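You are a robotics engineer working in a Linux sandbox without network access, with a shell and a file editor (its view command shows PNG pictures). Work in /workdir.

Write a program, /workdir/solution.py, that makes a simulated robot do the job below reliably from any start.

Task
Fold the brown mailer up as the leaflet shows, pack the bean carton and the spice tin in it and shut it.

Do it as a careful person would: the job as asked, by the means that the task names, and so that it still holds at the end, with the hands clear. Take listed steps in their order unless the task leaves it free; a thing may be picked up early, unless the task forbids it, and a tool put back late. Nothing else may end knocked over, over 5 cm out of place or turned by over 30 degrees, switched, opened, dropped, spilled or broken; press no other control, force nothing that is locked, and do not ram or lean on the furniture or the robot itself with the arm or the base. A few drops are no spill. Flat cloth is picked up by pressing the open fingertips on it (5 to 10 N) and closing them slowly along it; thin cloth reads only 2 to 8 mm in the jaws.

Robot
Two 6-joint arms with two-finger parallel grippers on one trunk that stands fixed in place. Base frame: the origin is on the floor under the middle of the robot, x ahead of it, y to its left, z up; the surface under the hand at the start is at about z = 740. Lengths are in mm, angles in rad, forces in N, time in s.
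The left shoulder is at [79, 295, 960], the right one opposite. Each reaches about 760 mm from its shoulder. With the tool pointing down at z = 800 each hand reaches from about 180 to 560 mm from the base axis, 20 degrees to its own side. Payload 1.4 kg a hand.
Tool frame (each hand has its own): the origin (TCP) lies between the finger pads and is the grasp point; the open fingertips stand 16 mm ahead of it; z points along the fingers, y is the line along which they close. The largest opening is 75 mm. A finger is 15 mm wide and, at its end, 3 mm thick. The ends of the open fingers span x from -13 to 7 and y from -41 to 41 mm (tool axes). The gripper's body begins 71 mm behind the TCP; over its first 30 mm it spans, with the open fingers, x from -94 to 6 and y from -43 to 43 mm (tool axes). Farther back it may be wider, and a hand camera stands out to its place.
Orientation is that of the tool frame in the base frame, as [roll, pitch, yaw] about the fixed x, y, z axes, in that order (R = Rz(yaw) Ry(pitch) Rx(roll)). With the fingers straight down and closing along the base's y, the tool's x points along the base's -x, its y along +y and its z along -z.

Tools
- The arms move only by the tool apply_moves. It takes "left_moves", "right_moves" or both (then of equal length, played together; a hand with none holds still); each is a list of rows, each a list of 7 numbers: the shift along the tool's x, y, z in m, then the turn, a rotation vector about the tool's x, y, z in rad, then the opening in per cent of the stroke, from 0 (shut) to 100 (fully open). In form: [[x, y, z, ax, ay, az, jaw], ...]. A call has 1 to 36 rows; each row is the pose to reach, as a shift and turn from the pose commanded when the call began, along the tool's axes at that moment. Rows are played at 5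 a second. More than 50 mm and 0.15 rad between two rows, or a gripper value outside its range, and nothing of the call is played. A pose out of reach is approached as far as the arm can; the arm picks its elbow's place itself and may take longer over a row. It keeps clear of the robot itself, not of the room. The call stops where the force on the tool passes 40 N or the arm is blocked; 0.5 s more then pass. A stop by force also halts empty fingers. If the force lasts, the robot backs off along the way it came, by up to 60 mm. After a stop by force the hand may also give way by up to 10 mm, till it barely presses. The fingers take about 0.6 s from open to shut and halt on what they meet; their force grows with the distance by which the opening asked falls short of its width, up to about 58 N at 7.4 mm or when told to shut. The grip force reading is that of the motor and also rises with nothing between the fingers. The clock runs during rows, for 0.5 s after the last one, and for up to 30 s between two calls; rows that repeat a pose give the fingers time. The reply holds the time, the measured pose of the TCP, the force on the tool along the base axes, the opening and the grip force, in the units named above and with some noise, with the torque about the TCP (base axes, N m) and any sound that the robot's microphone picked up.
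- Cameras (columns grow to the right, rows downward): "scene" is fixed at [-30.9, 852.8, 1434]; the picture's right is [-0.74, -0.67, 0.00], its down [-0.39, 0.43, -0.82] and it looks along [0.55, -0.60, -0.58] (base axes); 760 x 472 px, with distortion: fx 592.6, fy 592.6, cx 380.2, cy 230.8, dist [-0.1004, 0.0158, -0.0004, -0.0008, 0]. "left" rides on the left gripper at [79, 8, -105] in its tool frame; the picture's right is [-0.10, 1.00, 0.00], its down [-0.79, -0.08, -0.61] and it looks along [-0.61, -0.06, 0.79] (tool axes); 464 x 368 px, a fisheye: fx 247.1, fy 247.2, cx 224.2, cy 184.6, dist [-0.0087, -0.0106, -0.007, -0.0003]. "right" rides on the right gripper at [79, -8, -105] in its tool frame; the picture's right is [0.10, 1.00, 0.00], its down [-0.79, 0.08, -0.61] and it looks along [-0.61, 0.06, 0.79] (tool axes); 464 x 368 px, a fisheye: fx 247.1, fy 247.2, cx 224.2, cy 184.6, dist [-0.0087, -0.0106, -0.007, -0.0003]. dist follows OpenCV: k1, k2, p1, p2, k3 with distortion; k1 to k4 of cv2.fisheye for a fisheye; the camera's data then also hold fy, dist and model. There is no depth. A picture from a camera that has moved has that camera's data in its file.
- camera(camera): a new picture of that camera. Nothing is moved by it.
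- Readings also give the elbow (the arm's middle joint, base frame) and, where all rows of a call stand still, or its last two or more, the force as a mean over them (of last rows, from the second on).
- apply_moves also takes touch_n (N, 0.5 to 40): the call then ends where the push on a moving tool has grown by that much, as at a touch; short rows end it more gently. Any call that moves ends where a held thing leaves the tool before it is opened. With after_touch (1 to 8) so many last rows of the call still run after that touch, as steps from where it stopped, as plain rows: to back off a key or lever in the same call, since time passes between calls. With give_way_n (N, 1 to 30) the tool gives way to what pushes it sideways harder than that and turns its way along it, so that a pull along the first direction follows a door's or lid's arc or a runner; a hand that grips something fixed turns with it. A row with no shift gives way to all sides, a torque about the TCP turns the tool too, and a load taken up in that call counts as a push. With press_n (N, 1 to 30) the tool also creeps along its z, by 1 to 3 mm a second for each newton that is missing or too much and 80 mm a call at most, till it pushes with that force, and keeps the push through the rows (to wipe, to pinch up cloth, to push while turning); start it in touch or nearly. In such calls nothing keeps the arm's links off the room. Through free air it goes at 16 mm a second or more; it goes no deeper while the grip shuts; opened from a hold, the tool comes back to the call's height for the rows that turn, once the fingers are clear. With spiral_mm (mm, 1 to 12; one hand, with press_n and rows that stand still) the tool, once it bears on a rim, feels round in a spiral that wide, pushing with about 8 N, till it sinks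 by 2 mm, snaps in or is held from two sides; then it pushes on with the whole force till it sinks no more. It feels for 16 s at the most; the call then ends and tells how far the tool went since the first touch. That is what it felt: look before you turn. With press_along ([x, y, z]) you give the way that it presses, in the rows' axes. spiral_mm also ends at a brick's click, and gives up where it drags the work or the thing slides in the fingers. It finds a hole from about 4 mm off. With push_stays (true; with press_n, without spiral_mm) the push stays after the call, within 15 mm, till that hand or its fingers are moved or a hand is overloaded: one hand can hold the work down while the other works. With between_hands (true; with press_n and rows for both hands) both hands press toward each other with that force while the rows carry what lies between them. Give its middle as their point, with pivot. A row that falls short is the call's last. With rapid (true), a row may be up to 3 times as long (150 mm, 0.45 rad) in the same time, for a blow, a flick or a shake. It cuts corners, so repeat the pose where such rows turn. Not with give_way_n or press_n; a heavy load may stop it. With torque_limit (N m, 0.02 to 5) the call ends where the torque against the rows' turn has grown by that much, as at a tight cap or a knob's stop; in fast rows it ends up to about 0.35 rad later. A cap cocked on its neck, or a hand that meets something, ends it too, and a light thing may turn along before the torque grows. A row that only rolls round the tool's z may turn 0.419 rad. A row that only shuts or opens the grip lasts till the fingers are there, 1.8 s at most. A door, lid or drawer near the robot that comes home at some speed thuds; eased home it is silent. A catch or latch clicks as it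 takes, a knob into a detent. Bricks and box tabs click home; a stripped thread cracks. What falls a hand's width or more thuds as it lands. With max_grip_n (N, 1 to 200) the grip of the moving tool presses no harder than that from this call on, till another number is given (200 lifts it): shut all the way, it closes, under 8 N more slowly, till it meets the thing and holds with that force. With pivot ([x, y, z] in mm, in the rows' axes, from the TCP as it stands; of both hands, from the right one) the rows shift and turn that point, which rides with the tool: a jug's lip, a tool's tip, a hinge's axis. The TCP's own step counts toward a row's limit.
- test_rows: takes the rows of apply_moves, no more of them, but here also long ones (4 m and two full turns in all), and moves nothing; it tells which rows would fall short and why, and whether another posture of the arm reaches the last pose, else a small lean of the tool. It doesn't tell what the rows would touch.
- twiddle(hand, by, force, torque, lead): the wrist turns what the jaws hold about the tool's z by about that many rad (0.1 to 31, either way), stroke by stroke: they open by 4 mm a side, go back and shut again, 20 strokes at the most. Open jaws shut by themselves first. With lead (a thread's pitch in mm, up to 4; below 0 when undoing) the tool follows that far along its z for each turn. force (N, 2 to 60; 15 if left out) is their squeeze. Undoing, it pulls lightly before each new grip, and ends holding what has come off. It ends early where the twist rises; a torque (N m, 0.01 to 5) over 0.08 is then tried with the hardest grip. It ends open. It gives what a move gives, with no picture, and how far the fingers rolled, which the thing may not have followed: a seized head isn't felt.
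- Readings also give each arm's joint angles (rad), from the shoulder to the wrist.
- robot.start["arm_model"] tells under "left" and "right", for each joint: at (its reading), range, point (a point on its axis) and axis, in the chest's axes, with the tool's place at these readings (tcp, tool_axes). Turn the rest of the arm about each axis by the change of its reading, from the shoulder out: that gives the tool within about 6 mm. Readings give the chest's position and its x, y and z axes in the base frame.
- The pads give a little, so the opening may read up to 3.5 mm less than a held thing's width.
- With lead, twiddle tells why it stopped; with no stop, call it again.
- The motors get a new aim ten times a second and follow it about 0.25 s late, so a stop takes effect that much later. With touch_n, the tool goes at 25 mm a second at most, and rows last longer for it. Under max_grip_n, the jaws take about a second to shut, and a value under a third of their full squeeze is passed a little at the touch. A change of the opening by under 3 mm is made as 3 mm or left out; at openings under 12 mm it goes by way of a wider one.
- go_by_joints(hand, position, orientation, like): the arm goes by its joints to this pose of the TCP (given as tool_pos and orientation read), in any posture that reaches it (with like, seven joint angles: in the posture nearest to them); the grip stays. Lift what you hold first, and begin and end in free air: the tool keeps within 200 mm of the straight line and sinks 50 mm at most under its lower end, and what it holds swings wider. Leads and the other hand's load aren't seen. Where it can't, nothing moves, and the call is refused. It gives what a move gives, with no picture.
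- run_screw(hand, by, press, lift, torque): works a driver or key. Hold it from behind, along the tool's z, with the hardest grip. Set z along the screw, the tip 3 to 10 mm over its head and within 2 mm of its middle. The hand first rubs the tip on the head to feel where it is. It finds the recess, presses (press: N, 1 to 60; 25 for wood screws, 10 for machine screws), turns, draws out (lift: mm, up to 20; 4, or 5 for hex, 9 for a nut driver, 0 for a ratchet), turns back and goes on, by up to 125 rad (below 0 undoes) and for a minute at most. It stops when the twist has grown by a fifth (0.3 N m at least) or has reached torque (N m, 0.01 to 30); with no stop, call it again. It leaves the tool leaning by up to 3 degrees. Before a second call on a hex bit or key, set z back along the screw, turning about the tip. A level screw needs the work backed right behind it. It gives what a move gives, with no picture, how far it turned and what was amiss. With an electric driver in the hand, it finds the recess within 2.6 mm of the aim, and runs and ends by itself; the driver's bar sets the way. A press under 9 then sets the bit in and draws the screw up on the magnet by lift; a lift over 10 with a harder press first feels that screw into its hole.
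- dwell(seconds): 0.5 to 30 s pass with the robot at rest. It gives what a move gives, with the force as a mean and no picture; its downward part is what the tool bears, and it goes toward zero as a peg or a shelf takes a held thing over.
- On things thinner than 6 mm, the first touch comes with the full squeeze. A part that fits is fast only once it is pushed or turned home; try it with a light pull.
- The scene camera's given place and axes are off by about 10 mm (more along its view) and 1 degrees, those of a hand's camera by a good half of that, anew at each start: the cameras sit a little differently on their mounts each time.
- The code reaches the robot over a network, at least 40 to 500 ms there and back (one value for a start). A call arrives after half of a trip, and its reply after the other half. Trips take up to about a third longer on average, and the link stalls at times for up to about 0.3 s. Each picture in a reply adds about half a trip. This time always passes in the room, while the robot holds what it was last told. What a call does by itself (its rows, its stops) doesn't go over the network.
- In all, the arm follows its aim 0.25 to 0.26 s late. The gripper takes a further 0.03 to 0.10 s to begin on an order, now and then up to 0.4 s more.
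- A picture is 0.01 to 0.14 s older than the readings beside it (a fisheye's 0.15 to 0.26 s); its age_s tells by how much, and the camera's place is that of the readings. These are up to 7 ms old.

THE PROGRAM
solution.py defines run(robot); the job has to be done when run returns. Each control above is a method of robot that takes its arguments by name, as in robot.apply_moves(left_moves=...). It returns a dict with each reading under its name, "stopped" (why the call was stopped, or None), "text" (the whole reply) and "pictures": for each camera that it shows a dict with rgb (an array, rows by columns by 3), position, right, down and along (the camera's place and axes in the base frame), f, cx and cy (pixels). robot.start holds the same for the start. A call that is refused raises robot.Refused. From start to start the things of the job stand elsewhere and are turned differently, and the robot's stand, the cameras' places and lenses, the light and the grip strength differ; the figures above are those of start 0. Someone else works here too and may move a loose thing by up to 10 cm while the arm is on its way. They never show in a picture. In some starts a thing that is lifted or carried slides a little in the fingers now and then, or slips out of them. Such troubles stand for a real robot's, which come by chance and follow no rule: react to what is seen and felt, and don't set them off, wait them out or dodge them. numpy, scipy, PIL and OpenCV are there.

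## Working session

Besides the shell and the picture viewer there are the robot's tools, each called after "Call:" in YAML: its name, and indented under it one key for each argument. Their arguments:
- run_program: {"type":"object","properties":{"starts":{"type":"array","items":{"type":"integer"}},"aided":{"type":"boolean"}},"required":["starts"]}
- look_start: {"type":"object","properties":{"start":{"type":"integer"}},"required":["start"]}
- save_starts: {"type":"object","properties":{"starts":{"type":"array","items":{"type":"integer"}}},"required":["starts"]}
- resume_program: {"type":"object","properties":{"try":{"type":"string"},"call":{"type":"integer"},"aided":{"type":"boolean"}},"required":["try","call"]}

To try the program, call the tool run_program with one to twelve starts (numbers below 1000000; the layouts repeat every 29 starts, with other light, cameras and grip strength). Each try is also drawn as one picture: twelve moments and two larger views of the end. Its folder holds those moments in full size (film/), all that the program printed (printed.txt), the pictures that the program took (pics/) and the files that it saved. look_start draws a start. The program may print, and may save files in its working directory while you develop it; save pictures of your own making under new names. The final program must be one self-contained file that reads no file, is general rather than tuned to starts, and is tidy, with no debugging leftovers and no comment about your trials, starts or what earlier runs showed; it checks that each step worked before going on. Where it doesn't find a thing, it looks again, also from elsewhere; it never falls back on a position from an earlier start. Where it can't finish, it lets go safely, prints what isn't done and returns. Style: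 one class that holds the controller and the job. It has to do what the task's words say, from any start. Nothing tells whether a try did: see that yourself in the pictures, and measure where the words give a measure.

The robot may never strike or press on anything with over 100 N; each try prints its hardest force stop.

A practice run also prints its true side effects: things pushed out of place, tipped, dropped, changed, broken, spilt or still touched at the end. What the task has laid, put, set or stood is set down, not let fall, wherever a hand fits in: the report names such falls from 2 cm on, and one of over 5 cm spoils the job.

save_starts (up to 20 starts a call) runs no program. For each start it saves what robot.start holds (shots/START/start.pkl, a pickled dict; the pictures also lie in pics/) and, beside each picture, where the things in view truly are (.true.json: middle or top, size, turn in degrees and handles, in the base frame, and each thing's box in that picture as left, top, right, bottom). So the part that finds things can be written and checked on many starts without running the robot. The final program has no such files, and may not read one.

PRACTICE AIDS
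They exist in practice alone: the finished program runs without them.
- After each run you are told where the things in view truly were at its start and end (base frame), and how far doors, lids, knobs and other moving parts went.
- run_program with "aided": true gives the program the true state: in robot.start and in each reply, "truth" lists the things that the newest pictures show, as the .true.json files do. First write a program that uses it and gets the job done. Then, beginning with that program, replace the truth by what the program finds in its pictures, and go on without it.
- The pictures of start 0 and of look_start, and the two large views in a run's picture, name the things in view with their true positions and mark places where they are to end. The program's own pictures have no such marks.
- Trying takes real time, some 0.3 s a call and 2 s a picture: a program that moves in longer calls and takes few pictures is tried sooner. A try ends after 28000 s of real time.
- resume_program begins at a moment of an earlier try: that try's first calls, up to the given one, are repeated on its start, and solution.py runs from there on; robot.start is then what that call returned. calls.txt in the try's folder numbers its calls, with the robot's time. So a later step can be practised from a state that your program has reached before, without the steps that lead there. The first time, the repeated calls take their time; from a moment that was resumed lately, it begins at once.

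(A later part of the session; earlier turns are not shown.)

```bash
cd /workdir; cat src/00_head* src/10_model*
```

```text
"""Folds a roll-end mailer up from its flat blank, packs a carton and a tin in it and shuts it.

Lengths are in mm, forces in N, angles in degrees (joint angles in rad). The mailer's own frame
lies on the table under the middle of its floor, y toward the lid and x toward its right side.
"""
import re
from collections import Counter, namedtuple
from contextlib import suppress
from copy import deepcopy
from functools import partial
from itertools import product
from types import SimpleNamespace

import cv2
import numpy as np
from numpy.lib.stride_tricks import sliding_window_view
from numpy.linalg import inv, norm
from scipy.linalg import block_diag
from scipy.ndimage import map_coordinates
from scipy.sparse.csgraph import shortest_path
from scipy.spatial import KDTree
from scipy.spatial.distance import cdist
from scipy.spatial.transform import Rotation

HANDS = ('left', 'right')
SIDES = (1, -1)
TABLE = 740.0
UP = np.array([0.0, 0.0, 1.0])
TIP = np.array([5.0, 0.0, 16.0])                    # the fingertips' middle in the tool frame
STROKE = 75.0
JOINTS = [0, 1, 3, 4, 5, 6]                         # the readings that belong to real joints
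STIFFNESS = np.array([300, 330, 330, 16, 16, 9.0])  # N m per rad
FRICTION = np.radians([.07, .3, .17, .8, .8, .7])   # how far a joint trails its command
SAG = np.radians([0, 0, 0, .45, 0, -.15])
WRIST = np.array([[88, 0, -122, 18], [-45, 0, -235, 48], [-112, 0, -175, 33], [-44, 0, -80, 50]])
TRUNK = 178                                         # the balls of WRIST stay ahead of this x
LEVERS = np.array([400, 350, 300, 200, 170, 110.0])  # how far a rad of each joint moves the hand
LINK_BALLS = np.array([(1.5, 50), (1.75, 53), (2, 66), (2.25, 58), (2.5, 50), (2.75, 52), (3, 47),
                       (4, 52), (5, 35)])           # place along the chain of joints, radius
HAND_BALLS = np.array([(-44, 0, -130, 32), (-68, 18, -86, 33), (-20, 18, -86, 33), (45, 0, -120, 16),
                       (84, 0, -120, 20), (-24, 10, -42, 28), (-6, 4, -10, 15), (3, 1, 10, 6.0)])
DETOURS = ((0, 40, 0), (0, 110, 0), (0, 200, 0), (50, 0, 0), (120, 0, 0), (120, 80, 0), (0, 0, 70),
           (0, 60, 150), (0, 160, 150))             # back along the fingers, up, outward
SHORTFALL = r'(left|right) hand out of reach.*?row (\d+).*?short by ([\d.]+) mm and ([\d.]+) rad'

Way = namedtuple('Way', 'axes tip force gap')


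class Snag(Exception):
    """A step has not worked."""


def vec(*values):
    return np.array(values, float)


def unit(v):
    return np.asarray(v, float) / norm(v)


def cos_sin(degrees):
    return np.cos(np.radians(degrees)), np.sin(np.radians(degrees))


def wrap(degrees):
    return (degrees + 180) % 360 - 180


def spin(vector):
    return cv2.Rodrigues(np.asarray(vector, float))[0]


def unspin(axes):
    return Rotation.from_matrix(axes).as_rotvec()


def rx(degrees):
    return spin([np.radians(degrees), 0, 0])


def ry(degrees):
    return spin([0, np.radians(degrees), 0])


def rz(degrees):
    return spin([0, 0, np.radians(degrees)])


def pose(axes=np.eye(3), origin=(0, 0, 0)):
    matrix = np.eye(4)
    matrix[:3, :3], matrix[:3, 3] = axes, origin
    return matrix


def flat_pose(x, y, yaw):
    return pose(rz(yaw), (x, y, TABLE))


def yaw_of(frame):
    return np.degrees(np.arctan2(frame[1, 0], frame[0, 0]))


def twist(six):
    return pose(spin(six[3:]), six[:3])


def untwist(frame):
    return np.r_[frame[:3, 3], unspin(frame[:3, :3])]


def hinged(point, axis, degrees):
    axes = spin(np.radians(degrees) * np.asarray(axis, float))
    return pose(axes, point - axes @ point)


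def apply(frame, points):
    return np.asarray(points, float) @ frame[:3, :3].T + frame[:3, 3]


def aim(azimuth, tilt):
    """Tool axes whose fingers lean by tilt from straight down toward the azimuth."""
    return rz(azimuth) @ ry(-tilt) @ np.diag([-1.0, 1, -1])


def shifted(way, step):
    return way._replace(tip=way.tip + step)


def blend(a, b, share):
    """The way that lies this share of the way from a to b."""
    return Way(a.axes @ spin(share * unspin(a.axes.T @ b.axes)),
               *(u + share * (v - u) for u, v in zip(a[1:], b[1:])))


def chain(arm, q):
    """The tool's pose at these joint angles, and the joints' axes and places."""
    frame, axes, points = np.eye(4), [], []
    for axis, point, angle in zip(arm.axes, arm.points, q - arm.zero):
        axes.append(frame[:3, :3] @ axis)
        points.append(apply(frame, point))
        frame = frame @ hinged(point, axis, np.degrees(angle))
    return frame @ arm.tool, np.array(axes), np.array(points)


def forward(arm, q):
    return chain(arm, q)[0]


def jacobian(frame, axes, points):
    return np.r_[np.cross(axes, frame[:3, 3] - points).T, axes.T]


def way_at(arm, q):
    frame = forward(arm, q)
    return Way(frame[:3, :3], apply(frame, TIP) + arm.shift, np.zeros(3), None)


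def balls(arm, q, gap):
    """Middles and radii of balls that cover the arm, from the shoulder out to the fingertips."""
    frame, _, points = chain(arm, q)
    links = np.transpose([np.interp(LINK_BALLS[:, 0], range(6), along) for along in points.T])
    half = HAND_BALLS + np.outer(HAND_BALLS[:, 2] > -50, (0, gap / 2, 0, 0))
    hand = np.r_[half, half * (1, -1, 1, 1)]
    return np.r_[links, apply(frame, hand[:, :3])] + arm.shift, np.r_[LINK_BALLS[:, 1], hand[:, 3]]


def inverse(arm, way, q=None):
    """Joint angles that put the fingertips at the way, if need be a little turned, or None."""
    origin = way.tip - way.axes @ TIP
    if q is None:
        bearing = np.arctan2(*(origin - arm.points[0])[1::-1])
        q = vec(bearing * arm.axes[0, 2], .7, 1.4, 1, 1.57, 0)
    low, high = arm.limits.T + arm.bias + [[.04], [-.04]]
    for count in range(70):
        frame, axes, points = chain(arm, q)
        weight = np.repeat([1, 200 if count < 40 else 25], 3)
        error = np.r_[way.tip - apply(frame, TIP), unspin(way.axes @ frame[:3, :3].T)]
        if norm(weight * error) < .05:
            return q
        slopes = jacobian(frame @ pose(origin=TIP), axes, points) * weight[:, None]
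        urge = slopes.T @ (weight * error)
        free = ((q > low) | (urge > 0)) & ((q < high) | (urge < 0))
        step = np.linalg.solve((slopes * free).T @ (slopes * free) + 25 * np.eye(6), urge * free)
        q = np.clip(q + step * .4 / max(.4, np.abs(step).max()), low, high)
    return q if norm(error[:3]) < 1.5 and norm(error[3:]) < .15 else None
def orthonormal(matrix):
    left, _, right = np.linalg.svd(matrix)
    return left @ right


def camera_pose(picture):
    axes = np.c_[picture['right'], picture['down'], picture['along']]
    return pose(orthonormal(axes), picture['position'])


def mirrored(outline):
    return [(-x, y) for x, y in outline[::-1]]


def make_panels():
    """Each panel's parent, a point and the axis of its hinge, and its outline in the blank."""
    middle = {
        'floor': (None, 0, [(103.3, -61.6), (103.3, 61.6)]),
        'front': ('floor', -61.6, [(10, -129), (100, -129), (100, -61.6)]),
        'back': ('floor', 61.7, [(100, 61.7), (100, 129.6)]),
        'lid': ('back', 129.6, [(92, 129.6), (92, 249.3)]),
        'tuck': ('lid', 249.3, [(86, 249.3), (86, 292), (81, 304), (69, 310.5)])}
    sides = {
        'front ear': ('front', 100, [(100, -128), (131, -125), (155.5, -112), (155.5, -67),
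                                     (100, -66)]),
        'back ear': ('back', 100, [(100, 66), (155.5, 67), (155.5, 112), (131, 125), (100, 128)]),
        'wing': ('lid', 92, [(92, 133), (110, 140.2), (122.3, 149.5), (133.3, 161.5), (143, 174.8),
                             (149, 185), (149, 222), (92, 243)]),
        'outer': ('floor', 103.3, [(103.3, -62), (171.3, -62), (171.3, 62), (103.3, 62)]),
        'ridge': ('outer', 171.3, [(171.3, -58.5), (178, -58.5), (178, 58.5), (171.3, 58.5)]),
        'inner': ('ridge', 178, [(178, -58.5), (242, -55.7), (242, -45), (245, -42), (245, -23),
                                 (242, -20), (242, 20), (245, 23), (245, 42), (242, 45),
                                 (242, 55.7), (178, 58.5)])}
    panels = {name: (parent, vec(0, y, 0), vec(np.sign(y), 0, 0), np.array(half + mirrored(half)))
              for name, (parent, y, half) in middle.items()}
    for name, (parent, x, outline) in sides.items():
        for side in (1, -1):
            panels[name, side] = ((parent, side) if parent in sides else parent,
                                  vec(side * x, 0, 0), vec(0, -side, 0),
                                  np.array(outline if side > 0 else mirrored(outline)))
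    return panels


PANELS = make_panels()
HINGES = list(PANELS)[1:]
WALLS = {-1: 'front', 1: 'back'}
NOTCHES = {'front ear': ((163, -68), (173, -79)), 'back ear': ((163, 68), (173, 79)),
           'wing': ((122, 137), (140, 143)), 'tuck': ((94, 250), (106, 258))}


NOTCH_PAIRS = [((first, side), (second, -side))[::order] for side in (1, -1) for order in (1, -1)
               for first, second in (('front ear', 'wing'), ('front ear', 'tuck'),
                                     ('front ear', 'back ear'), ('wing', 'wing'))]
BENCH = flat_pose(435, 0, -90)
BOWS = [vec(x, side * y) for x, y in ((0, 0), (0, 50), (-25, 100), (-40, 150)) for side in (-1, 1)]
UNDER_LID = ((57, 335, 60), (57, 330, 7), (57, 275, 7), (70, 262, 60), (74, 240, 105), (74, 214, 133),
             (74, 191, 98), (72, 155, 45), (67, 139, 23), (63, 124, 9))    # lean, y and z
WALL_ROOM = [(-47, -190), (60, -190), (140, 330), (140, 400), (20, 460), (-47, 460)]
SIDE_ROOM = [(226, -125), (385, -58), (385, 45), (305, 95)]    # what the hands sweep, low down


def panel_frames(folds):
    """Each panel's middle plane in the mailer's frame."""
    frames = {'floor': pose(origin=1.5 * UP)}
    for name in HINGES:
        parent, point, axis, _ = PANELS[name]
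        frames[name] = frames[parent] @ hinged(point, axis, folds[name])
    return frames


def side_wall(side):
    return [(name, side) for name in ('outer', 'ridge', 'inner')]


def between(start, goal):
    """Poses on the table that lead from the start to the goal in small steps."""
    turn = wrap(yaw_of(goal) - yaw_of(start))
    count = 1 + int(max(norm(goal[:3, 3] - start[:3, 3]), 3.5 * abs(turn)) / 14)
    return [pose(rz(turn * share) @ start[:3, :3], (start + share * (goal - start))[:3, 3])
            for share in np.linspace(0, 1, count + 1)]


def notch_track(notch, frames):
    """Where a fingertip goes that enters a notch and rides in it through the frames."""
    name, side = notch
    inside, outside = (vec(side * x, y, 0) for x, y in NOTCHES[name])
    return np.array([apply(frames[0], outside), *[apply(frame, inside) for frame in frames]])


def across(lean, tilt=10):
    """Fingers that close along the mailer's y, leaning to its front by lean and to its left."""
    return rx(-lean) @ aim(180, tilt)


def along(lean, tilt):
    """Fingers that close along the mailer's x, leaning to its left by lean and to its back."""
    return ry(lean) @ aim(90, tilt)


def in_plane(slant):
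    """Fingers that straddle the lid or the tuck from above, slanting in from its right side."""
    return rz(-slant) @ rx(90)


OVER = 138              # from this angle on, the finger that bends a wall also holds the floor down
PIN = along(0, 40)      # the bulk of a hand that pins the floor thus faces the lid

Item = namedtuple('Item', 'name colour size hand tilt berth lean squeeze')
ITEMS = (Item('spice tin', 'red', (76, 50, 18), 'right', 35, (58, 6, 90), -9, 16),
         Item('bean carton', 'cream', (110, 55, 23), 'left', 22, (-27, 17, 0), 17, 11))

Step = namedtuple('Step', 'name done act hinges')
TRIES = 5

Flap = namedtuple('Flap', 'name spot slants push lean')
WING = Flap(('wing', 1), (134, 181), (55, 72), 4, 9)
TUCK = Flap('tuck', (30, 296), (45, 45), 6.5, 6)
CLAMP = WING._replace(spot=(114, 194), slants=(72, 72))
```

```bash
cd /workdir; cat src/20_sight*
```

```text
def solid(points):
    return np.c_[points, np.zeros(len(points))][:, :3]


def hull(points):
    return cv2.convexHull(np.float32(points[:, :2]))[:, 0]


def sampled(corners, step=4.0):
    """Points along a closed outline."""
    corners = solid(corners)
    sides = []
    for a, b in zip(corners, np.roll(corners, -1, 0)):
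        count = int(np.ceil(norm(b - a) / step))
        sides.append(a + np.outer(np.arange(count) + .5, b - a) / count)
    return np.concatenate(sides)


def shape_of(outlines, thickness=0, step=4.0):
    """Faces for the edge search: points along their outlines, and the face that owns each."""
    rims = [sampled(outline, step) for outline in outlines]
    owners = np.repeat(np.arange(len(rims)), [len(rim) for rim in rims])
    return Shape(np.concatenate(rims), owners, thickness)


def filled(outlines, step):
    """Points along the outlines and all over their faces, and the face that owns each."""
    faces = []
    for outline in outlines:
        grid = product(*map(np.arange, outline.min(0) + step / 2, outline.max(0), (step, step)))
        inner = [point for point in grid if cv2.pointPolygonTest(np.float32(outline), point, False) > 0]
        faces.append(np.r_[sampled(outline, step), solid(np.reshape(inner, (-1, 2)))])
    return Shape(np.concatenate(faces), np.repeat(np.arange(len(faces)), list(map(len, faces))), 0)


def footprint(item):
    return vec(*item.size[:2]) / 2 * [(1, 1), (-1, 1), (-1, -1), (1, -1)]


def block(item):
    corners, height = footprint(item), item.size[2]
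    sides = [[(*a, 0), (*b, 0), (*b, height), (*a, height)]
             for a, b in zip(corners, np.roll(corners, 1, 0))]
    return shape_of([[(*corner, height) for corner in corners], *sides], step=2.5)


def finger_outline(side):
    """A finger of the open hand as its camera sees it."""
    inner = [(-42.6, 0, -40), (-22.2, 0, -10), (-15.4, 0, 0), (-11, 0, 5), (-3.5, 0, 12),
             (5, 0, 16.3)]
    outer = [(5, 2, 16.3), (6.5, 2.95, 14.5), (6.5, 4.8, 5), (6.5, 7.3, -10), (6.5, 10.9, -20),
             (6.5, 23.4, -50), (6.5, 24.85, -56)]
    return (np.array(inner + outer) + [0, STROKE / 2, 0]) * [1, side, 1]


Shape = namedtuple('Shape', 'points owners thickness')
Match = namedtuple('Match', 'shape normals targets tried')
BLANK = [outline for *_, outline in PANELS.values()]
MAILER = shape_of(BLANK, 3)
FACES = filled(BLANK, 13)
FINGERS = shape_of([finger_outline(1), finger_outline(-1)], step=2)
WOBBLE = vec(.6, .6, .6, .002, .002, .002)      # how far one picture's camera may be off
MOUNT_SPREAD = vec(5, 5, 5, .008, .008, .008)
ARM_SPREAD = np.r_[np.radians([.6, .7, .7, 3.5, 1.5, 2.5]), 2.5, 2.5, 2.5, MOUNT_SPREAD, 2.5, 1.5, 1.5, .004]
HOME = np.radians([-6, 6, 99, 76, 90, -6])      # a posture in which the readings are nearly true
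SURVEY = ((310, 330, 960, 0, 0), (400, 330, 1010, 0, 20), (420, 110, 1000, -10, 20),
          (330, 100, 930, -20, -5), (400, 60, 844, -90, 0), (300, 20, 834, 0, 10),
          (420, 100, 854, 20, -15), (350, 30, 864, -70, -5), (300, 250, 900, 60, 0))


def project(lens, points):
    """Pixels of points that are given in the frame of a fisheye camera."""
    radius = np.hypot(points[..., 0], points[..., 1]) + 1e-9
    angle = np.arctan2(radius, points[..., 2])
    focus, column, row, *bends = lens
    bend = np.polyval([*bends[::-1], 1], np.minimum(angle, 1.2) ** 2)
    return points[..., :2] * (focus * angle * bend / radius)[..., None] + [column, row]


def lookup(image, pixels, outside=np.nan):
    return map_coordinates(image, [pixels[..., 1], pixels[..., 0]], order=1, cval=outside)


def ramp(values, low, high):
    return np.clip((values - low) / (high - low), 0, 1)


def placed(shape, frames):
    frames = np.asarray(frames)[np.minimum(shape.owners, len(frames) - 1)]
    return np.einsum('nij,nj->ni', frames[:, :3, :3], shape.points) + frames[:, :3, 3]


def painted(size, outlines):
    mask = np.zeros(size, np.uint8)
    for outline in outlines:
        cv2.fillPoly(mask, [np.int32(outline * 16)], 1, shift=4)
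    return mask


def split(shape, values):
    return np.split(values, np.flatnonzero(np.diff(shape.owners)) + 1)


def hand_mask(size, lens, mount, gap):
    """The pixels that the camera's own hand hides."""
    finger = np.array([(7, 0, 17), (7, 4, 17), (-4, 0, 13), (-16, 0, 0), (-46, 0, -40),
                       (-94, 0, -57), (7, 26, -56), (7, 0, -56)]) + [0, gap / 2, 0]
    body = np.array([(x, y, z) for x in (7, -94) for y in (-55, 55) for z in (-56, -200)])
    hulls = []
    for corners in (finger, finger * [1, -1, 1], body):
        shares = np.linspace(0, .5, 4)[:, None, None, None]
        points = (shares * corners + (1 - shares) * corners[:, None]).reshape(-1, 3)
        hulls.append(hull(project(lens, apply(inv(mount), points))))
    return cv2.dilate(painted(size, hulls), np.ones((7, 7))) > 0


def tones(rgb):
    """How warm, how red and how light each pixel is."""
    red, green, blue = cv2.split(np.log(cv2.GaussianBlur(np.float32(rgb), (0, 0), .7) + 4))
    return np.array([red - blue, red - green, (red + green + blue) / 3])


def likeness(view, colour):
    """How much each pixel looks like the colour, from 0 to 1; not a number where it is hidden."""
    warm, red, light = view.tones
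    share = {'brown': ramp(warm, .03, .39) * ramp(red, .5, .35), 'red': ramp(red, .15, .6),
             'cream': ramp(warm, .03, .22) * ramp(red, .15, .1) + ramp(warm, -.05, -.3)}[colour]
    dark = (light < np.percentile(light, 80) - .8) & (share < .5)
    return np.where(view.hidden | dark | (light < 2.8), np.nan, share)


def match_edges(image, shape, lens, frames, window):
    """Find the shape's silhouette in the image, within the window of where the frames put it."""
    points = placed(shape, frames)
    pixels = project(lens, points)
    outlines = split(shape, pixels)
    normals = []
    for outline in outlines:
        run = (np.roll(outline, -1, 0) - np.roll(outline, 1, 0))[:, ::-1] * [1, -1]
        normals.append(run / (norm(run, axis=1)[:, None] + 1e-9) * np.sign((run * outline).sum()))
    normals = np.concatenate(normals)
    steps = np.eye(4, 3, -1)[3] * shape.thickness / 2
    shift = ((project(lens, placed(shape._replace(points=shape.points + steps), frames)) - pixels)
             * normals).sum(1)
    pixels = pixels + np.abs(shift)[:, None] * normals
    mask = np.float32(painted(image.shape, outlines))
    clear = lookup(mask, pixels[:, None] + normals[:, None] * vec(2, 3.5, 5)[:, None], 1).max(1) < .3
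    offsets = np.arange(-window - 2.5, window + 2.6, .5)
    profile = lookup(image, pixels[clear, None] + normals[clear, None] * offsets[:, None])
    fall = sliding_window_view(profile, 11, 1) @ vec(1, 1, 1, 1, 1, 0, -1, -1, -1, -1, -1) / 5
    tried = np.isfinite(fall[:, 2 * window]).sum()
    fall, offsets = np.nan_to_num(fall, nan=-1), offsets[5:-5]
    best = np.clip((fall * (1 - .3 * np.abs(offsets) / window)).argmax(1), 1, len(offsets) - 2)
    before, peak, after = (fall[np.arange(len(best)), best + step] for step in (-1, 0, 1))
    found = (peak > .35) & (np.minimum(before, after) > 0) & (peak > np.maximum(before, after) - .02)
    offset = offsets[best] + np.clip(.25 * (after - before) / np.maximum(2 * peak - before - after, 1e-6), -.5, .5)
    kept = np.flatnonzero(clear)[found]
    edges = Shape(shape.points[kept] + np.sign(shift[kept])[:, None] * steps, shape.owners[kept], 0)
    return Match(edges, normals[kept], (pixels * normals).sum(1)[kept] + offset[found], tried)


def misfit(match, lens, frames):
    return (project(lens, placed(match.shape, frames)) * match.normals).sum(1) - match.targets


def fit_edges(sights, arrange, spreads, windows):
    """The corrections with which shapes best meet their edges in the images.

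    A sight is an image and a shape. From corrections of about the size of the spreads, arrange
    gives each sight's lens and its frames in the camera. Also gives the share of edges that agree.
    """
    def setups(scaled):
        return [(lens, twist(wobble * WOBBLE) @ np.asarray(frames)) for (lens, frames), wobble in
                zip(arrange(scaled[:count] * spreads), scaled[count:].reshape(-1, 6))]

    def misfits(scaled):
        return np.concatenate([misfit(match, *setup) for match, setup in zip(matches, setups(scaled))])

    count = len(spreads)
    scaled = np.zeros(count + 6 * len(sights))
    nudges = block_diag(np.eye(count), np.tile(np.eye(6), len(sights))) / 100
    for window in windows:
        matches = [match_edges(*sight, *setup, window) for sight, setup in zip(sights, setups(scaled))]
        errors = misfits(scaled)
        slopes = np.array([misfits(scaled + nudge) - errors for nudge in nudges]).T * 100
        ends = np.cumsum([len(match.targets) for match in matches])[:-1]
        slopes = np.c_[slopes[:, :count], block_diag(*np.split(slopes[:, count:], ends))]
        step, scatter = np.zeros(len(scaled)), max(.5, window / 5)
        for width in (3, 2, 1, 1):
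            left = errors + slopes @ step
            weighted = slopes.T / (4 * scatter ** 2 * (1 + (left / width / scatter) ** 2))
            step = -np.linalg.solve(weighted @ slopes + np.eye(len(step)), weighted @ errors + scaled)
        scaled = scaled + step
    fit_edges.last = scaled, left
    return scaled[:count] * spreads, (np.abs(left) < 1).sum() / max(40, sum(m.tried for m in matches))


PLAN = np.stack(np.meshgrid(np.arange(120, 900, 4.0), np.arange(-680, 640, 4.0), indexing='ij'), -1)


def from_above(view, image, height=0):
    """The image drawn onto the plan of the table."""
    points = np.dstack([PLAN, np.full(PLAN.shape[:2], TABLE + height)])
    return lookup(image, project(view.lens, apply(inv(view.camera), points)))


def plan_evidence(views, colour, height=0):
    """From 1 where the plan has the colour to -1 where it has not."""
    seen = np.array([from_above(view, likeness(view, colour), height) for view in views])
    return np.nansum(2 * ramp(seen, .4, .8) - 1, 0) / np.maximum(np.isfinite(seen).sum(0), 1)


def search_plan(evidence, outlines):
    """The pose at which the outlines best cover the evidence, and how well, from 0 to 1."""
    half = int(np.abs(np.concatenate(outlines)).max() / 3.4) + 5
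    best = -np.inf, None
    for yaw in range(0, 360, 5):
        turned = [(outline @ rz(yaw)[:2, :2].T / 4 + half)[:, ::-1] for outline in outlines]
        inside = painted((2 * half + 1,) * 2, turned)
        ring = grown(inside, 16) - grown(inside, 4)
        kernel = (inside / inside.sum() - ring / ring.sum()) / 2
        score = cv2.filter2D(evidence, -1, kernel, borderType=cv2.BORDER_CONSTANT)
        if score.max() > best[0]:
            best = score.max(), flat_pose(*PLAN.reshape(-1, 2)[score.argmax()], yaw)
    return best[::-1]


def cells(points):
    return (np.asarray(points)[..., :2] - PLAN[0, 0])[..., ::-1] / 4


def covered(frames, outlines):
    """The cells of the plan that the outlines cover in any of the frames."""
    return painted(PLAN.shape[:2], [cells(apply(frame, solid(outline)))
                                    for frame in frames for outline in outlines])


def depth_in(mask):
    """How far each cell of the plan lies inside the mask."""
    return 4 * cv2.distanceTransform(np.uint8(mask > 0), cv2.DIST_L2, 5)


def grown(mask, margin):
    return np.uint8(depth_in(mask == 0) <= margin)


def least(field, points):
    """The lowest value that a field over the plan has at the points."""
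    return map_coordinates(field, cells(points).T[::-1], order=1, mode='nearest').min()


def bare_table(views, blank):
    """The cells of the plan that show the plain top on which the blank lies, and its near edge."""
    grain = []
    for view in views:
        light = np.float32(view.tones[2])
        fine = np.abs(light - cv2.GaussianBlur(light, (0, 0), 2.5))
        grain.append(from_above(view, np.where(view.hidden, np.nan, fine)))
    grain = np.ma.median(np.ma.masked_invalid(grain), 0).filled(1)
    ahead = PLAN[..., 0]
    edge = ahead[(np.median(grain, 1) > .024) & (ahead[:, 0] < 360)].max(initial=ahead.min())
    plain = (cv2.medianBlur(np.uint8(grain < .03), 5) | grown(blank, 18)) & (ahead > edge)
    labels = cv2.connectedComponents(grown(depth_in(plain) > 32, 32))[1]
    return labels == np.bincount(labels[blank > 0]).argmax(), edge


def nudged(frame, x, y, yaw):
    return pose(rz(yaw) @ frame[:3, :3], frame[:3, 3] + (x, y, 0))


def finger_sight(views):
    light = np.median([view.tones[2] for view in views], 0)
    return -2 * np.exp(light - np.percentile(light, 80)), FINGERS


def table_tone(views):
    """The warmth and redness of the grey table in these views."""
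    warm, red, light = (np.array([from_above(view, np.where(view.hidden, np.nan, view.tones[index]))
                                  for view in views]) for index in range(3))
    table = light > np.nanmedian(light)
    return vec(np.percentile(warm[table], 40), np.percentile(red[table], 40), 0)


def corrected(arm, change):
    """The arm with corrections to its joints' zeros, its place, its camera's mount and its lens."""
    bias, offset, mount, lens = np.split(change, [6, 9, 15])
    offset = offset + (forward(arm, HOME + arm.bias) - forward(arm, HOME + arm.bias + bias))[:3, 3]
    return SimpleNamespace(**{**vars(arm), 'bias': arm.bias + bias, 'offset': arm.offset + offset,
                              'shift': arm.offset + offset, 'mount': twist(mount) @ arm.mount,
                              'lens': arm.lens + np.r_[lens, 0, 0, 0]})


def camera_at(arm, q):
    return pose(origin=arm.offset) @ forward(arm, q + arm.bias) @ arm.mount
```

```bash
cd /workdir; cat src/30_motion* src/45_plan*
```

```text
class Packer:
    """The controller and the job."""

    def __init__(self, robot):
        self.robot = robot
        self.reply = robot.start
        self.arms = {hand: self.new_arm(hand) for hand in HANDS}
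        self.box = BENCH
        self.folds = dict.fromkeys(HINGES, 0.0)
        self.places = {}
        self.table, self.room, self.edge = None, np.full(PLAN.shape[:2], 99.0), None
        self.clicks, self.tabs, self.packed = 0, dict.fromkeys(SIDES, 0), set()
        self.pinned, self.tries = None, Counter()
        self.assign('right')

    # ---- Arms

    def new_arm(self, hand):
        model, chest = self.reply['arm_model'][hand], vec(*self.reply['chest position'])
        read, picture = self.read_pose(hand), self.reply['pictures'][hand]
        arm = SimpleNamespace(
            zero=np.array(model['at'])[JOINTS], limits=np.array(model['range'])[JOINTS],
            points=np.array(model['point'])[JOINTS] + chest,
            axes=np.array([unit(model['axis'][joint]) for joint in JOINTS]),
            tool=pose(orthonormal(np.transpose(model['tool_axes'])), model['tcp'] + chest),
            mount=inv(read) @ camera_pose(picture), grey=np.zeros(3),
            lens=vec(picture['f'], picture['cx'], picture['cy'], *picture['dist']),
            bias=np.zeros(6), offset=np.zeros(3), shift=np.zeros(3), drift=np.zeros(6), told=read)
        arm.q = arm.pull = self.read_joints(hand)
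        arm.way = Way(read[:3, :3], apply(read, TIP), np.zeros(3), STROKE)
        return arm

    def read_pose(self, hand):
        axes = Rotation.from_euler('xyz', self.reply[hand + '_orientation']).as_matrix()
        return pose(axes, self.reply[hand + '_tool_pos'])

    def read_joints(self, hand):
        return np.array(self.reply[hand + '_joint angles'])[JOINTS]

    def read_force(self, hand):
        return np.array(self.reply.get(hand + '_mean force', self.reply[hand + '_wrist_force']))

    def read_gap(self, hand):
        return self.reply[hand + '_finger_gap']

    def tool_pose(self, hand):
        """Where the tool truly is, as far as is known."""
        arm = self.arms[hand]
        return pose(origin=arm.shift) @ forward(arm, self.read_joints(hand) + arm.bias)

    def call(self, control, **arguments):
        self.reply = getattr(self.robot, control)(**arguments)
        self.clicks += self.reply['text'].count('click')
        return self.reply

    def picture(self, camera):
        return self.robot.camera(camera=camera)['pictures'][camera]

    def reaches(self, hand, way, margin=.2):
        """Whether the hand gets to the way well within its joints' ranges and off the trunk."""
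        arm = self.arms[hand]
        if ((WRIST[:, :3] - TIP) @ way.axes[0] + way.tip[0] - WRIST[:, 3]).min() < TRUNK:
            return False
        way = shifted(way, 12 * unit(way.tip - arm.points[1]))
        q = inverse(arm, way)
        return (q is not None and np.abs(arm.limits.T - q).min() > margin
                and norm(way_at(arm, q).axes - way.axes) < .01)

    def command(self, arm, way):
        """The pose to ask of the soft joints so that the tips get to the way with its force."""
        q = inverse(arm, way, arm.q)
        if q is None:
            raise Snag('a pose is out of reach')
        wrench = np.r_[way.force, np.cross(way.axes @ TIP, way.force)]
        pull = q + jacobian(*chain(arm, q)).T @ wrench / 1000 / STIFFNESS
        arm.drift = np.clip(arm.drift + (pull - arm.pull) / (.4 * FRICTION), -1, 1)
        arm.q, arm.pull, arm.way = q, pull, way
        return forward(arm, pull - arm.bias + SAG + FRICTION * arm.drift)

    def settle(self, hand):
        """Take the place where the hand has got to as its aim."""
        arm = self.arms[hand]
        arm.q = arm.pull = self.read_joints(hand) + arm.bias
        arm.way = shifted(way_at(arm, arm.q), -arm.shift)._replace(gap=arm.way.gap)

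    def legs(self, ways):
        """Per leg of the ways, each moving hand's aim; a pin answers the working hand's push."""
        last = {hand: self.arms[hand].way for hand in HANDS}
        for index in range(max(map(len, ways.values()))):
            leg = {}
            for hand, path in ways.items():
                way = path[min(index, len(path) - 1)]
                leg[hand] = way._replace(tip=way.tip - self.arms[hand].shift,
                                         gap=last[hand].gap if way.gap is None else way.gap)
            if self.pinned and self.helper not in ways:
                answer = leg[self.worker].force * [-.6, -.6, 0] - self.pinned * UP
                leg[self.helper] = last[self.helper]._replace(force=answer)
            last.update(leg)
            yield leg

    def play(self, ways, step=30, hold=0, **options):
        """Move the hands through their ways together, by at most step a row."""
        rows = []
        for leg in self.legs(ways):
            starts = {hand: self.arms[hand].way for hand in leg}
            count = max(max(norm(b.tip - a.tip) / step, norm(unspin(a.axes.T @ b.axes)) / .13,
                            norm(b.force - a.force) / 5, .5)
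                        for a, b in zip(starts.values(), leg.values()))
            for share in np.linspace(0, 1, int(np.ceil(count - .01)) + 1)[1:]:
                row = {}
                for hand in leg:
                    way = blend(starts[hand], leg[hand], share)
                    row[hand] = self.command(self.arms[hand], way), way.gap
                rows += self.bridge(rows[-1] if rows else None, row)
        rows += rows[-1:] * hold
        for _ in range(12):
            rows = self.bridge(None, rows[0]) + rows[1:]
            rows = rows[self.send(rows[:36], options):]
            if not rows:
                return
        raise Snag('a pose is out of reach')

    def bridge(self, before, row):
        """The row, after as many rows as the controller needs between it and the one before."""
        starts = {hand: before[hand][0] if before else self.arms[hand].told for hand in row}
        steps = {hand: untwist(inv(starts[hand]) @ row[hand][0]) for hand in row}
        count = 1 + int(max(max(norm(s[:3]) / 48, norm(s[3:]) / .145) for s in steps.values()))
        return [{hand: (starts[hand] @ twist(steps[hand] * index / count), row[hand][1])
                 for hand in row} for index in range(1, count + 1)]

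    def send(self, rows, options):
        """Play rows of poses and gaps; gives how many were played."""
        poses = {hand: [self.arms[hand].told] + [row[hand][0] for row in rows] for hand in rows[0]}
        reply = self.call('apply_moves', **options, **{
            hand + '_moves': [[*untwist(inv(poses[hand][0]) @ row[hand][0]) / np.repeat([1000, 1], 3),
                               np.clip(100 * row[hand][1] / STROKE, 0, 100)] for row in rows]
            for hand in poses})
        if reply['stopped']:
            for hand in HANDS:
                self.arms[hand].told = self.read_pose(hand)
            slipped = re.search(r'row (\d+).*held thing left', reply['text'])
            if not slipped:
                raise Snag(reply['stopped'])
            return max(1, int(slipped[1]))
        count, lacks = len(rows), dict.fromkeys(poses, 0)
        for hand, row, mm, rad in re.findall(SHORTFALL, reply['text']):
            count, lacks[hand] = int(row), float(mm) + 200 * float(rad)
        for hand in poses:
            before, step = poses[hand][count - 1], untwist(inv(poses[hand][count - 1]) @ poses[hand][count])
            share = 1 - lacks[hand] / (norm(step[:3]) + 200 * norm(step[3:]) + 1e-6)
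            self.arms[hand].told = before @ twist(max(0, share) * step)
        if count == len(rows) and max(lacks.values()) > 20:
            raise Snag('a pose is out of reach')
        return count

    def surfaces(self):
        """Points all over the mailer and the items, as they are known to stand."""
        points = [apply(self.box, placed(FACES, list(panel_frames(self.folds).values())))]
        return np.concatenate(points + [apply(place, block(item).points)
                                        for item, place in self.places.items() if place is not None])

    def clearance(self, hand, load):
        """A function that tells how near the arm comes to anything at given joint angles."""
        arm, other = self.arms[hand], self.arms[HANDS[hand == 'left']]
        others, sizes = balls(other, other.q, other.way.gap)
        things = KDTree(self.surfaces())

        def at(q):
            middles, radii = balls(arm, q, arm.way.gap)
            radii[-1] += load
            gaps = np.minimum(things.query(middles)[0], (cdist(middles, others) - sizes).min(1))
            x, y, z = middles[6:].T
            near = [z - TABLE, np.hypot(np.maximum(x - 157, 0), np.maximum(z - 1000, 0)),
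                    lookup(self.room, cells(middles[6:]), 99) + np.maximum(z - TABLE - 300, 30)]
            gaps[6:] = np.min([gaps[6:], *near], 0)
            return (gaps - radii).min()

        return at

    def find_path(self, hand, way, load):
        """Joint angles that lead to the way, the shortest of the paths that keep best clear."""
        arm, clearance = self.arms[hand], self.clearance(hand, load)
        nodes = [arm.q, inverse(arm, shifted(way, -arm.shift))]
        if nodes[1] is None:
            raise Snag('a pose is out of reach')
        tried = {}
        while True:
            lengths = cdist(nodes * LEVERS, nodes * LEVERS) + 1
            for edge, cost in tried.items():
                lengths[edge] = lengths[edge[::-1]] = lengths[edge] + cost
            before = shortest_path(lengths, indices=1, return_predecessors=True)[1]
            edges = [(0, before[0])]
            while edges[-1][1] != 1:
                edges.append((edges[-1][1], before[edges[-1][1]]))
            fresh = [edge for edge in edges if edge not in tried]
            for a, b in fresh:
                steps = np.linspace(nodes[a], nodes[b], 2 + int(lengths[a, b] / 20))
                cramps = [max(0, 22 - clearance(q)) ** 2 for q in steps]
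                tried[a, b] = tried[b, a] = np.mean(cramps) * lengths[a, b] / 8
            if len(nodes) == 2 and tried[0, 1] > 30:
                nodes += self.detours(arm, nodes)
            elif not fresh:
                return np.concatenate([
                    np.linspace(nodes[a], nodes[b], 2 + int(norm((nodes[a] - nodes[b]) * LEVERS) / 32))[1:]
                    for a, b in edges])

    def detours(self, arm, ends):
        """Joint angles with the hand drawn back, up or to its own side from both ends of a move."""
        nodes, side = [], vec(0, np.sign(arm.points[0, 1]), 0)
        for q in (*ends, np.mean(ends, 0)):
            way = way_at(arm, q)
            nodes += [inverse(arm, shifted(way, up * UP - back * way.axes[:, 2] + out * side), q)
                      for back, up, out in DETOURS]
            nodes += [np.clip(q - rise * vec(0, .3, .3, -.3, 0, 0), *arm.limits.T) for rise in (1, 2)]
        return [q for q in nodes if q is not None]

    def jump(self, hand, way, load=0):
        """Go to a way through free air, with a load that reaches this far round the fingertips."""
        arm = self.arms[hand]
        gap = arm.way.gap if way.gap is None else min(way.gap, arm.way.gap)
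        path = [way_at(arm, q)._replace(gap=gap) for q in self.find_path(hand, way, load)]
        self.play({hand: path + [way]}, step=45)

    def withdraw(self):
        """Ease off, let go and draw both hands back along their fingers."""
        self.pinned = None
        for hand in (self.worker, self.helper):
            self.settle(hand)
            arm, gap = self.arms[hand], self.read_gap(hand)
            way = shifted(arm.way, arm.shift)._replace(gap=min(STROKE, gap + 20) if gap > 1.5 else 0)
            with suppress(Snag):
                self.play({hand: [way]}, hold=2, max_grip_n=200)
                self.play({hand: [shifted(way, 15 * UP - 50 * way.axes[:, 2])]})
        for hand in HANDS:
            self.settle(hand)

    # ---- Moves in the mailer's frame

    def assign(self, worker, side=1):
        """Name the working hand; with side -1 all ways are mirrored to the mailer's left."""
        self.worker, self.helper = worker, HANDS[worker == 'left']
        self.mirror = vec(side, 1, 1)

    def way(self, axes, tip, force=(0, 0, 0), gap=None):
        frame = self.box[:3, :3] * self.mirror
        return Way(frame @ axes * self.mirror[[1, 0, 2]], apply(self.box, tip * self.mirror),
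                   frame @ force, gap)

    def work(self, *ways, **options):
        self.play({self.worker: ways}, **options)

    def help(self, *ways, **options):
        self.play({self.helper: ways}, **options)

    def tip(self, hand):
        return apply(inv(self.box) @ self.tool_pose(hand), TIP) * self.mirror

    def land(self, hand, way):
        """Lower the fingertips onto the surface on which the way lies, and learn their height."""
        self.play({hand: [way._replace(tip=way.tip + 7 * UP)]})
        for depth in range(-3, 16, 2):
            self.play({hand: [way._replace(tip=way.tip - depth * UP)]}, step=3, hold=1)
            height = apply(self.tool_pose(hand), TIP)[2] - way.tip[2]
            push = self.read_force(hand)[2]
            if push > 9 or (push > 4.5 and height + depth > 2.5):
                self.arms[hand].shift = self.arms[hand].shift - (height + .07 * push) * UP
                return
        raise Snag('the fingers have met no surface')

    def bear_down(self, hand, way, push):
        """Press the fingertips on a surface; gives the force to ask for that push."""
        arm = self.arms[hand]
        self.land(hand, way)
        self.settle(hand)
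        anchor = arm.way._replace(tip=arm.way.tip + arm.shift)
        self.play({hand: [anchor._replace(force=-.6 * push * UP)]}, hold=1)
        asked = push * np.clip(.6 * push / max(self.read_force(hand)[2], 1), .5, 1.5)
        self.play({hand: [anchor._replace(force=-asked * UP)]}, hold=1)
        return asked

    def pin(self, axes, x, y, push=20):
        """Hold the mailer's floor down with the helping hand while the other one works."""
        self.jump(self.helper, self.way(axes, (x, y, 50), gap=0))
        self.pinned = self.bear_down(self.helper, self.way(axes, (x, y, 3)), push)

    def let_up(self, hand, height=25):
        arm = self.arms[hand]
        eased = arm.way._replace(tip=arm.way.tip + arm.shift, force=np.zeros(3))
        self.play({hand: [eased, eased._replace(tip=eased.tip + height * UP)]})

    def unpin(self, height=25):
        self.pinned = None
        self.let_up(self.helper, height)

    # ---- Making room

    def crowding(self, frames, points, margin=20):
        """How much the points come too near to the furniture as they ride through the frames."""
        return np.mean([max(0, margin - least(self.room, apply(frame, points))) for frame in frames])

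    def route(self, start, goal, points):
        """Poses from the start to the goal, bowed aside as far as the furniture asks."""
        frames = between(start, goal)
        shares = np.sin(np.linspace(0, np.pi, len(frames)))
        routes = [[nudged(frame, *bow * share, 0) for frame, share in zip(frames, shares)] for bow in BOWS]
        costs = [self.crowding(route, points) + norm(bow) / 50 for route, bow in zip(routes, BOWS)]
        return routes[np.argmin(costs)]

    def choose_places(self):
        """Choose the station for the long walls, with the lid to one side, and the bench for the rest."""
        def station(side, x, shift):
            return flat_pose(x, shift - 40 * side, -90 - 90 * side)

        def cost(choice):
            side, x, shift = choice
            goal = station(*choice)
            return (self.crowding([goal], MAILER.points) + abs(shift) / 7 + (405 - x) / 3
                    + abs(wrap(yaw_of(goal) - yaw_of(self.box))) / 3 - 8 * side)

        choice = min(product((1, -1), (405, 395, 385), range(-90, 91, 15)), key=cost)
        self.side, self.station = choice[0], station(*choice)
        reach = sampled(SIDE_ROOM + mirrored(SIDE_ROOM))
        self.bench = nudged(BENCH, *min(
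            product((0, -5), range(-90, 91, 30), (-3, 0, 3)), key=lambda change:
            self.crowding([nudged(BENCH, *change)], reach, 10) + norm(change * vec(.3, .1, .5))))

    def clear_way(self):
        """Move the items to where neither the mailer nor the hands will sweep."""
        walls = placed(MAILER, list(panel_frames({**self.folds, 'front': 80, 'back': 80}).values()))
        swept = (covered(self.route(self.box, self.station, MAILER.points), [hull(MAILER.points)])
                 | covered(self.route(self.station, self.bench, walls), [hull(walls)])
                 | covered([self.station], [WALL_ROOM * vec(self.side, 1)])
                 | covered([self.bench], [SIDE_ROOM + mirrored(SIDE_ROOM)]))
        free = np.minimum(depth_in(swept == 0) - depth_in(swept), self.table + 10)
        for item in ITEMS:
            self.find(item)
            if least(free, apply(self.places[item], sampled(footprint(item)))) < 22:
                self.park(item, free)

    def park(self, item, free):
        """Move the item to a near spot that lies deep in the free field and suits the hand."""
        grip = self.pick(item, (12, 22, 0, 35, -12, -24))
        place, rim = self.places[item], sampled(footprint(item), 15)
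        changes = np.array(list(product(*[range(-300, 301, 20)] * 2, range(-90, 91, 30))))
        costs = [norm(change * vec(.06, .06, .03)) - min(40, least(free, apply(nudged(place, *change), rim)))
                 for change in changes]
        spots = (nudged(place, *changes[index]) for index in np.argsort(costs))
        spot = next((spot for spot in spots if self.handles(item, spot, grip)
                     and self.handles(item, spot, aim(0, item.tilt), aim(180, item.tilt))), place)
        self.set_down(item, spot, grip)

    def plan_slide(self, frames):
        """Both hands' tracks and axes, in two opposite notches, for as many frames as can be."""
        for count in sorted({int(np.ceil(share * len(frames))) for share in (1, .7, .5, .3)})[::-1]:
            pairs = [[notch_track(notch, frames[:count]) for notch in pair] for pair in NOTCH_PAIRS]
            pairs.sort(key=lambda tracks: max(
                np.abs(norm((track - self.arms[hand].points[0])[:, :2], axis=1) - 350).max()
                for hand, track in zip(HANDS, tracks)))
            for tracks in pairs:
                ahead = np.array(tracks)[..., 0] - self.edge
                climbs = (ahead > -12) & (ahead > np.minimum.accumulate(ahead, 1) + 2)
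                if ((tracks[0] - tracks[1])[:, 1].min() > 40 and least(self.room, np.vstack(tracks)) > 45
                        and not (climbs & (np.minimum.accumulate(ahead, 1) < 3)).any()):
                    leans = [self.leaning(hand, track) for hand, track in zip(HANDS, tracks)]
                    if all(axes is not None for axes in leans):
                        return frames[:count], tracks, leans
        raise Snag('the fingers find no hold on the blank')
```

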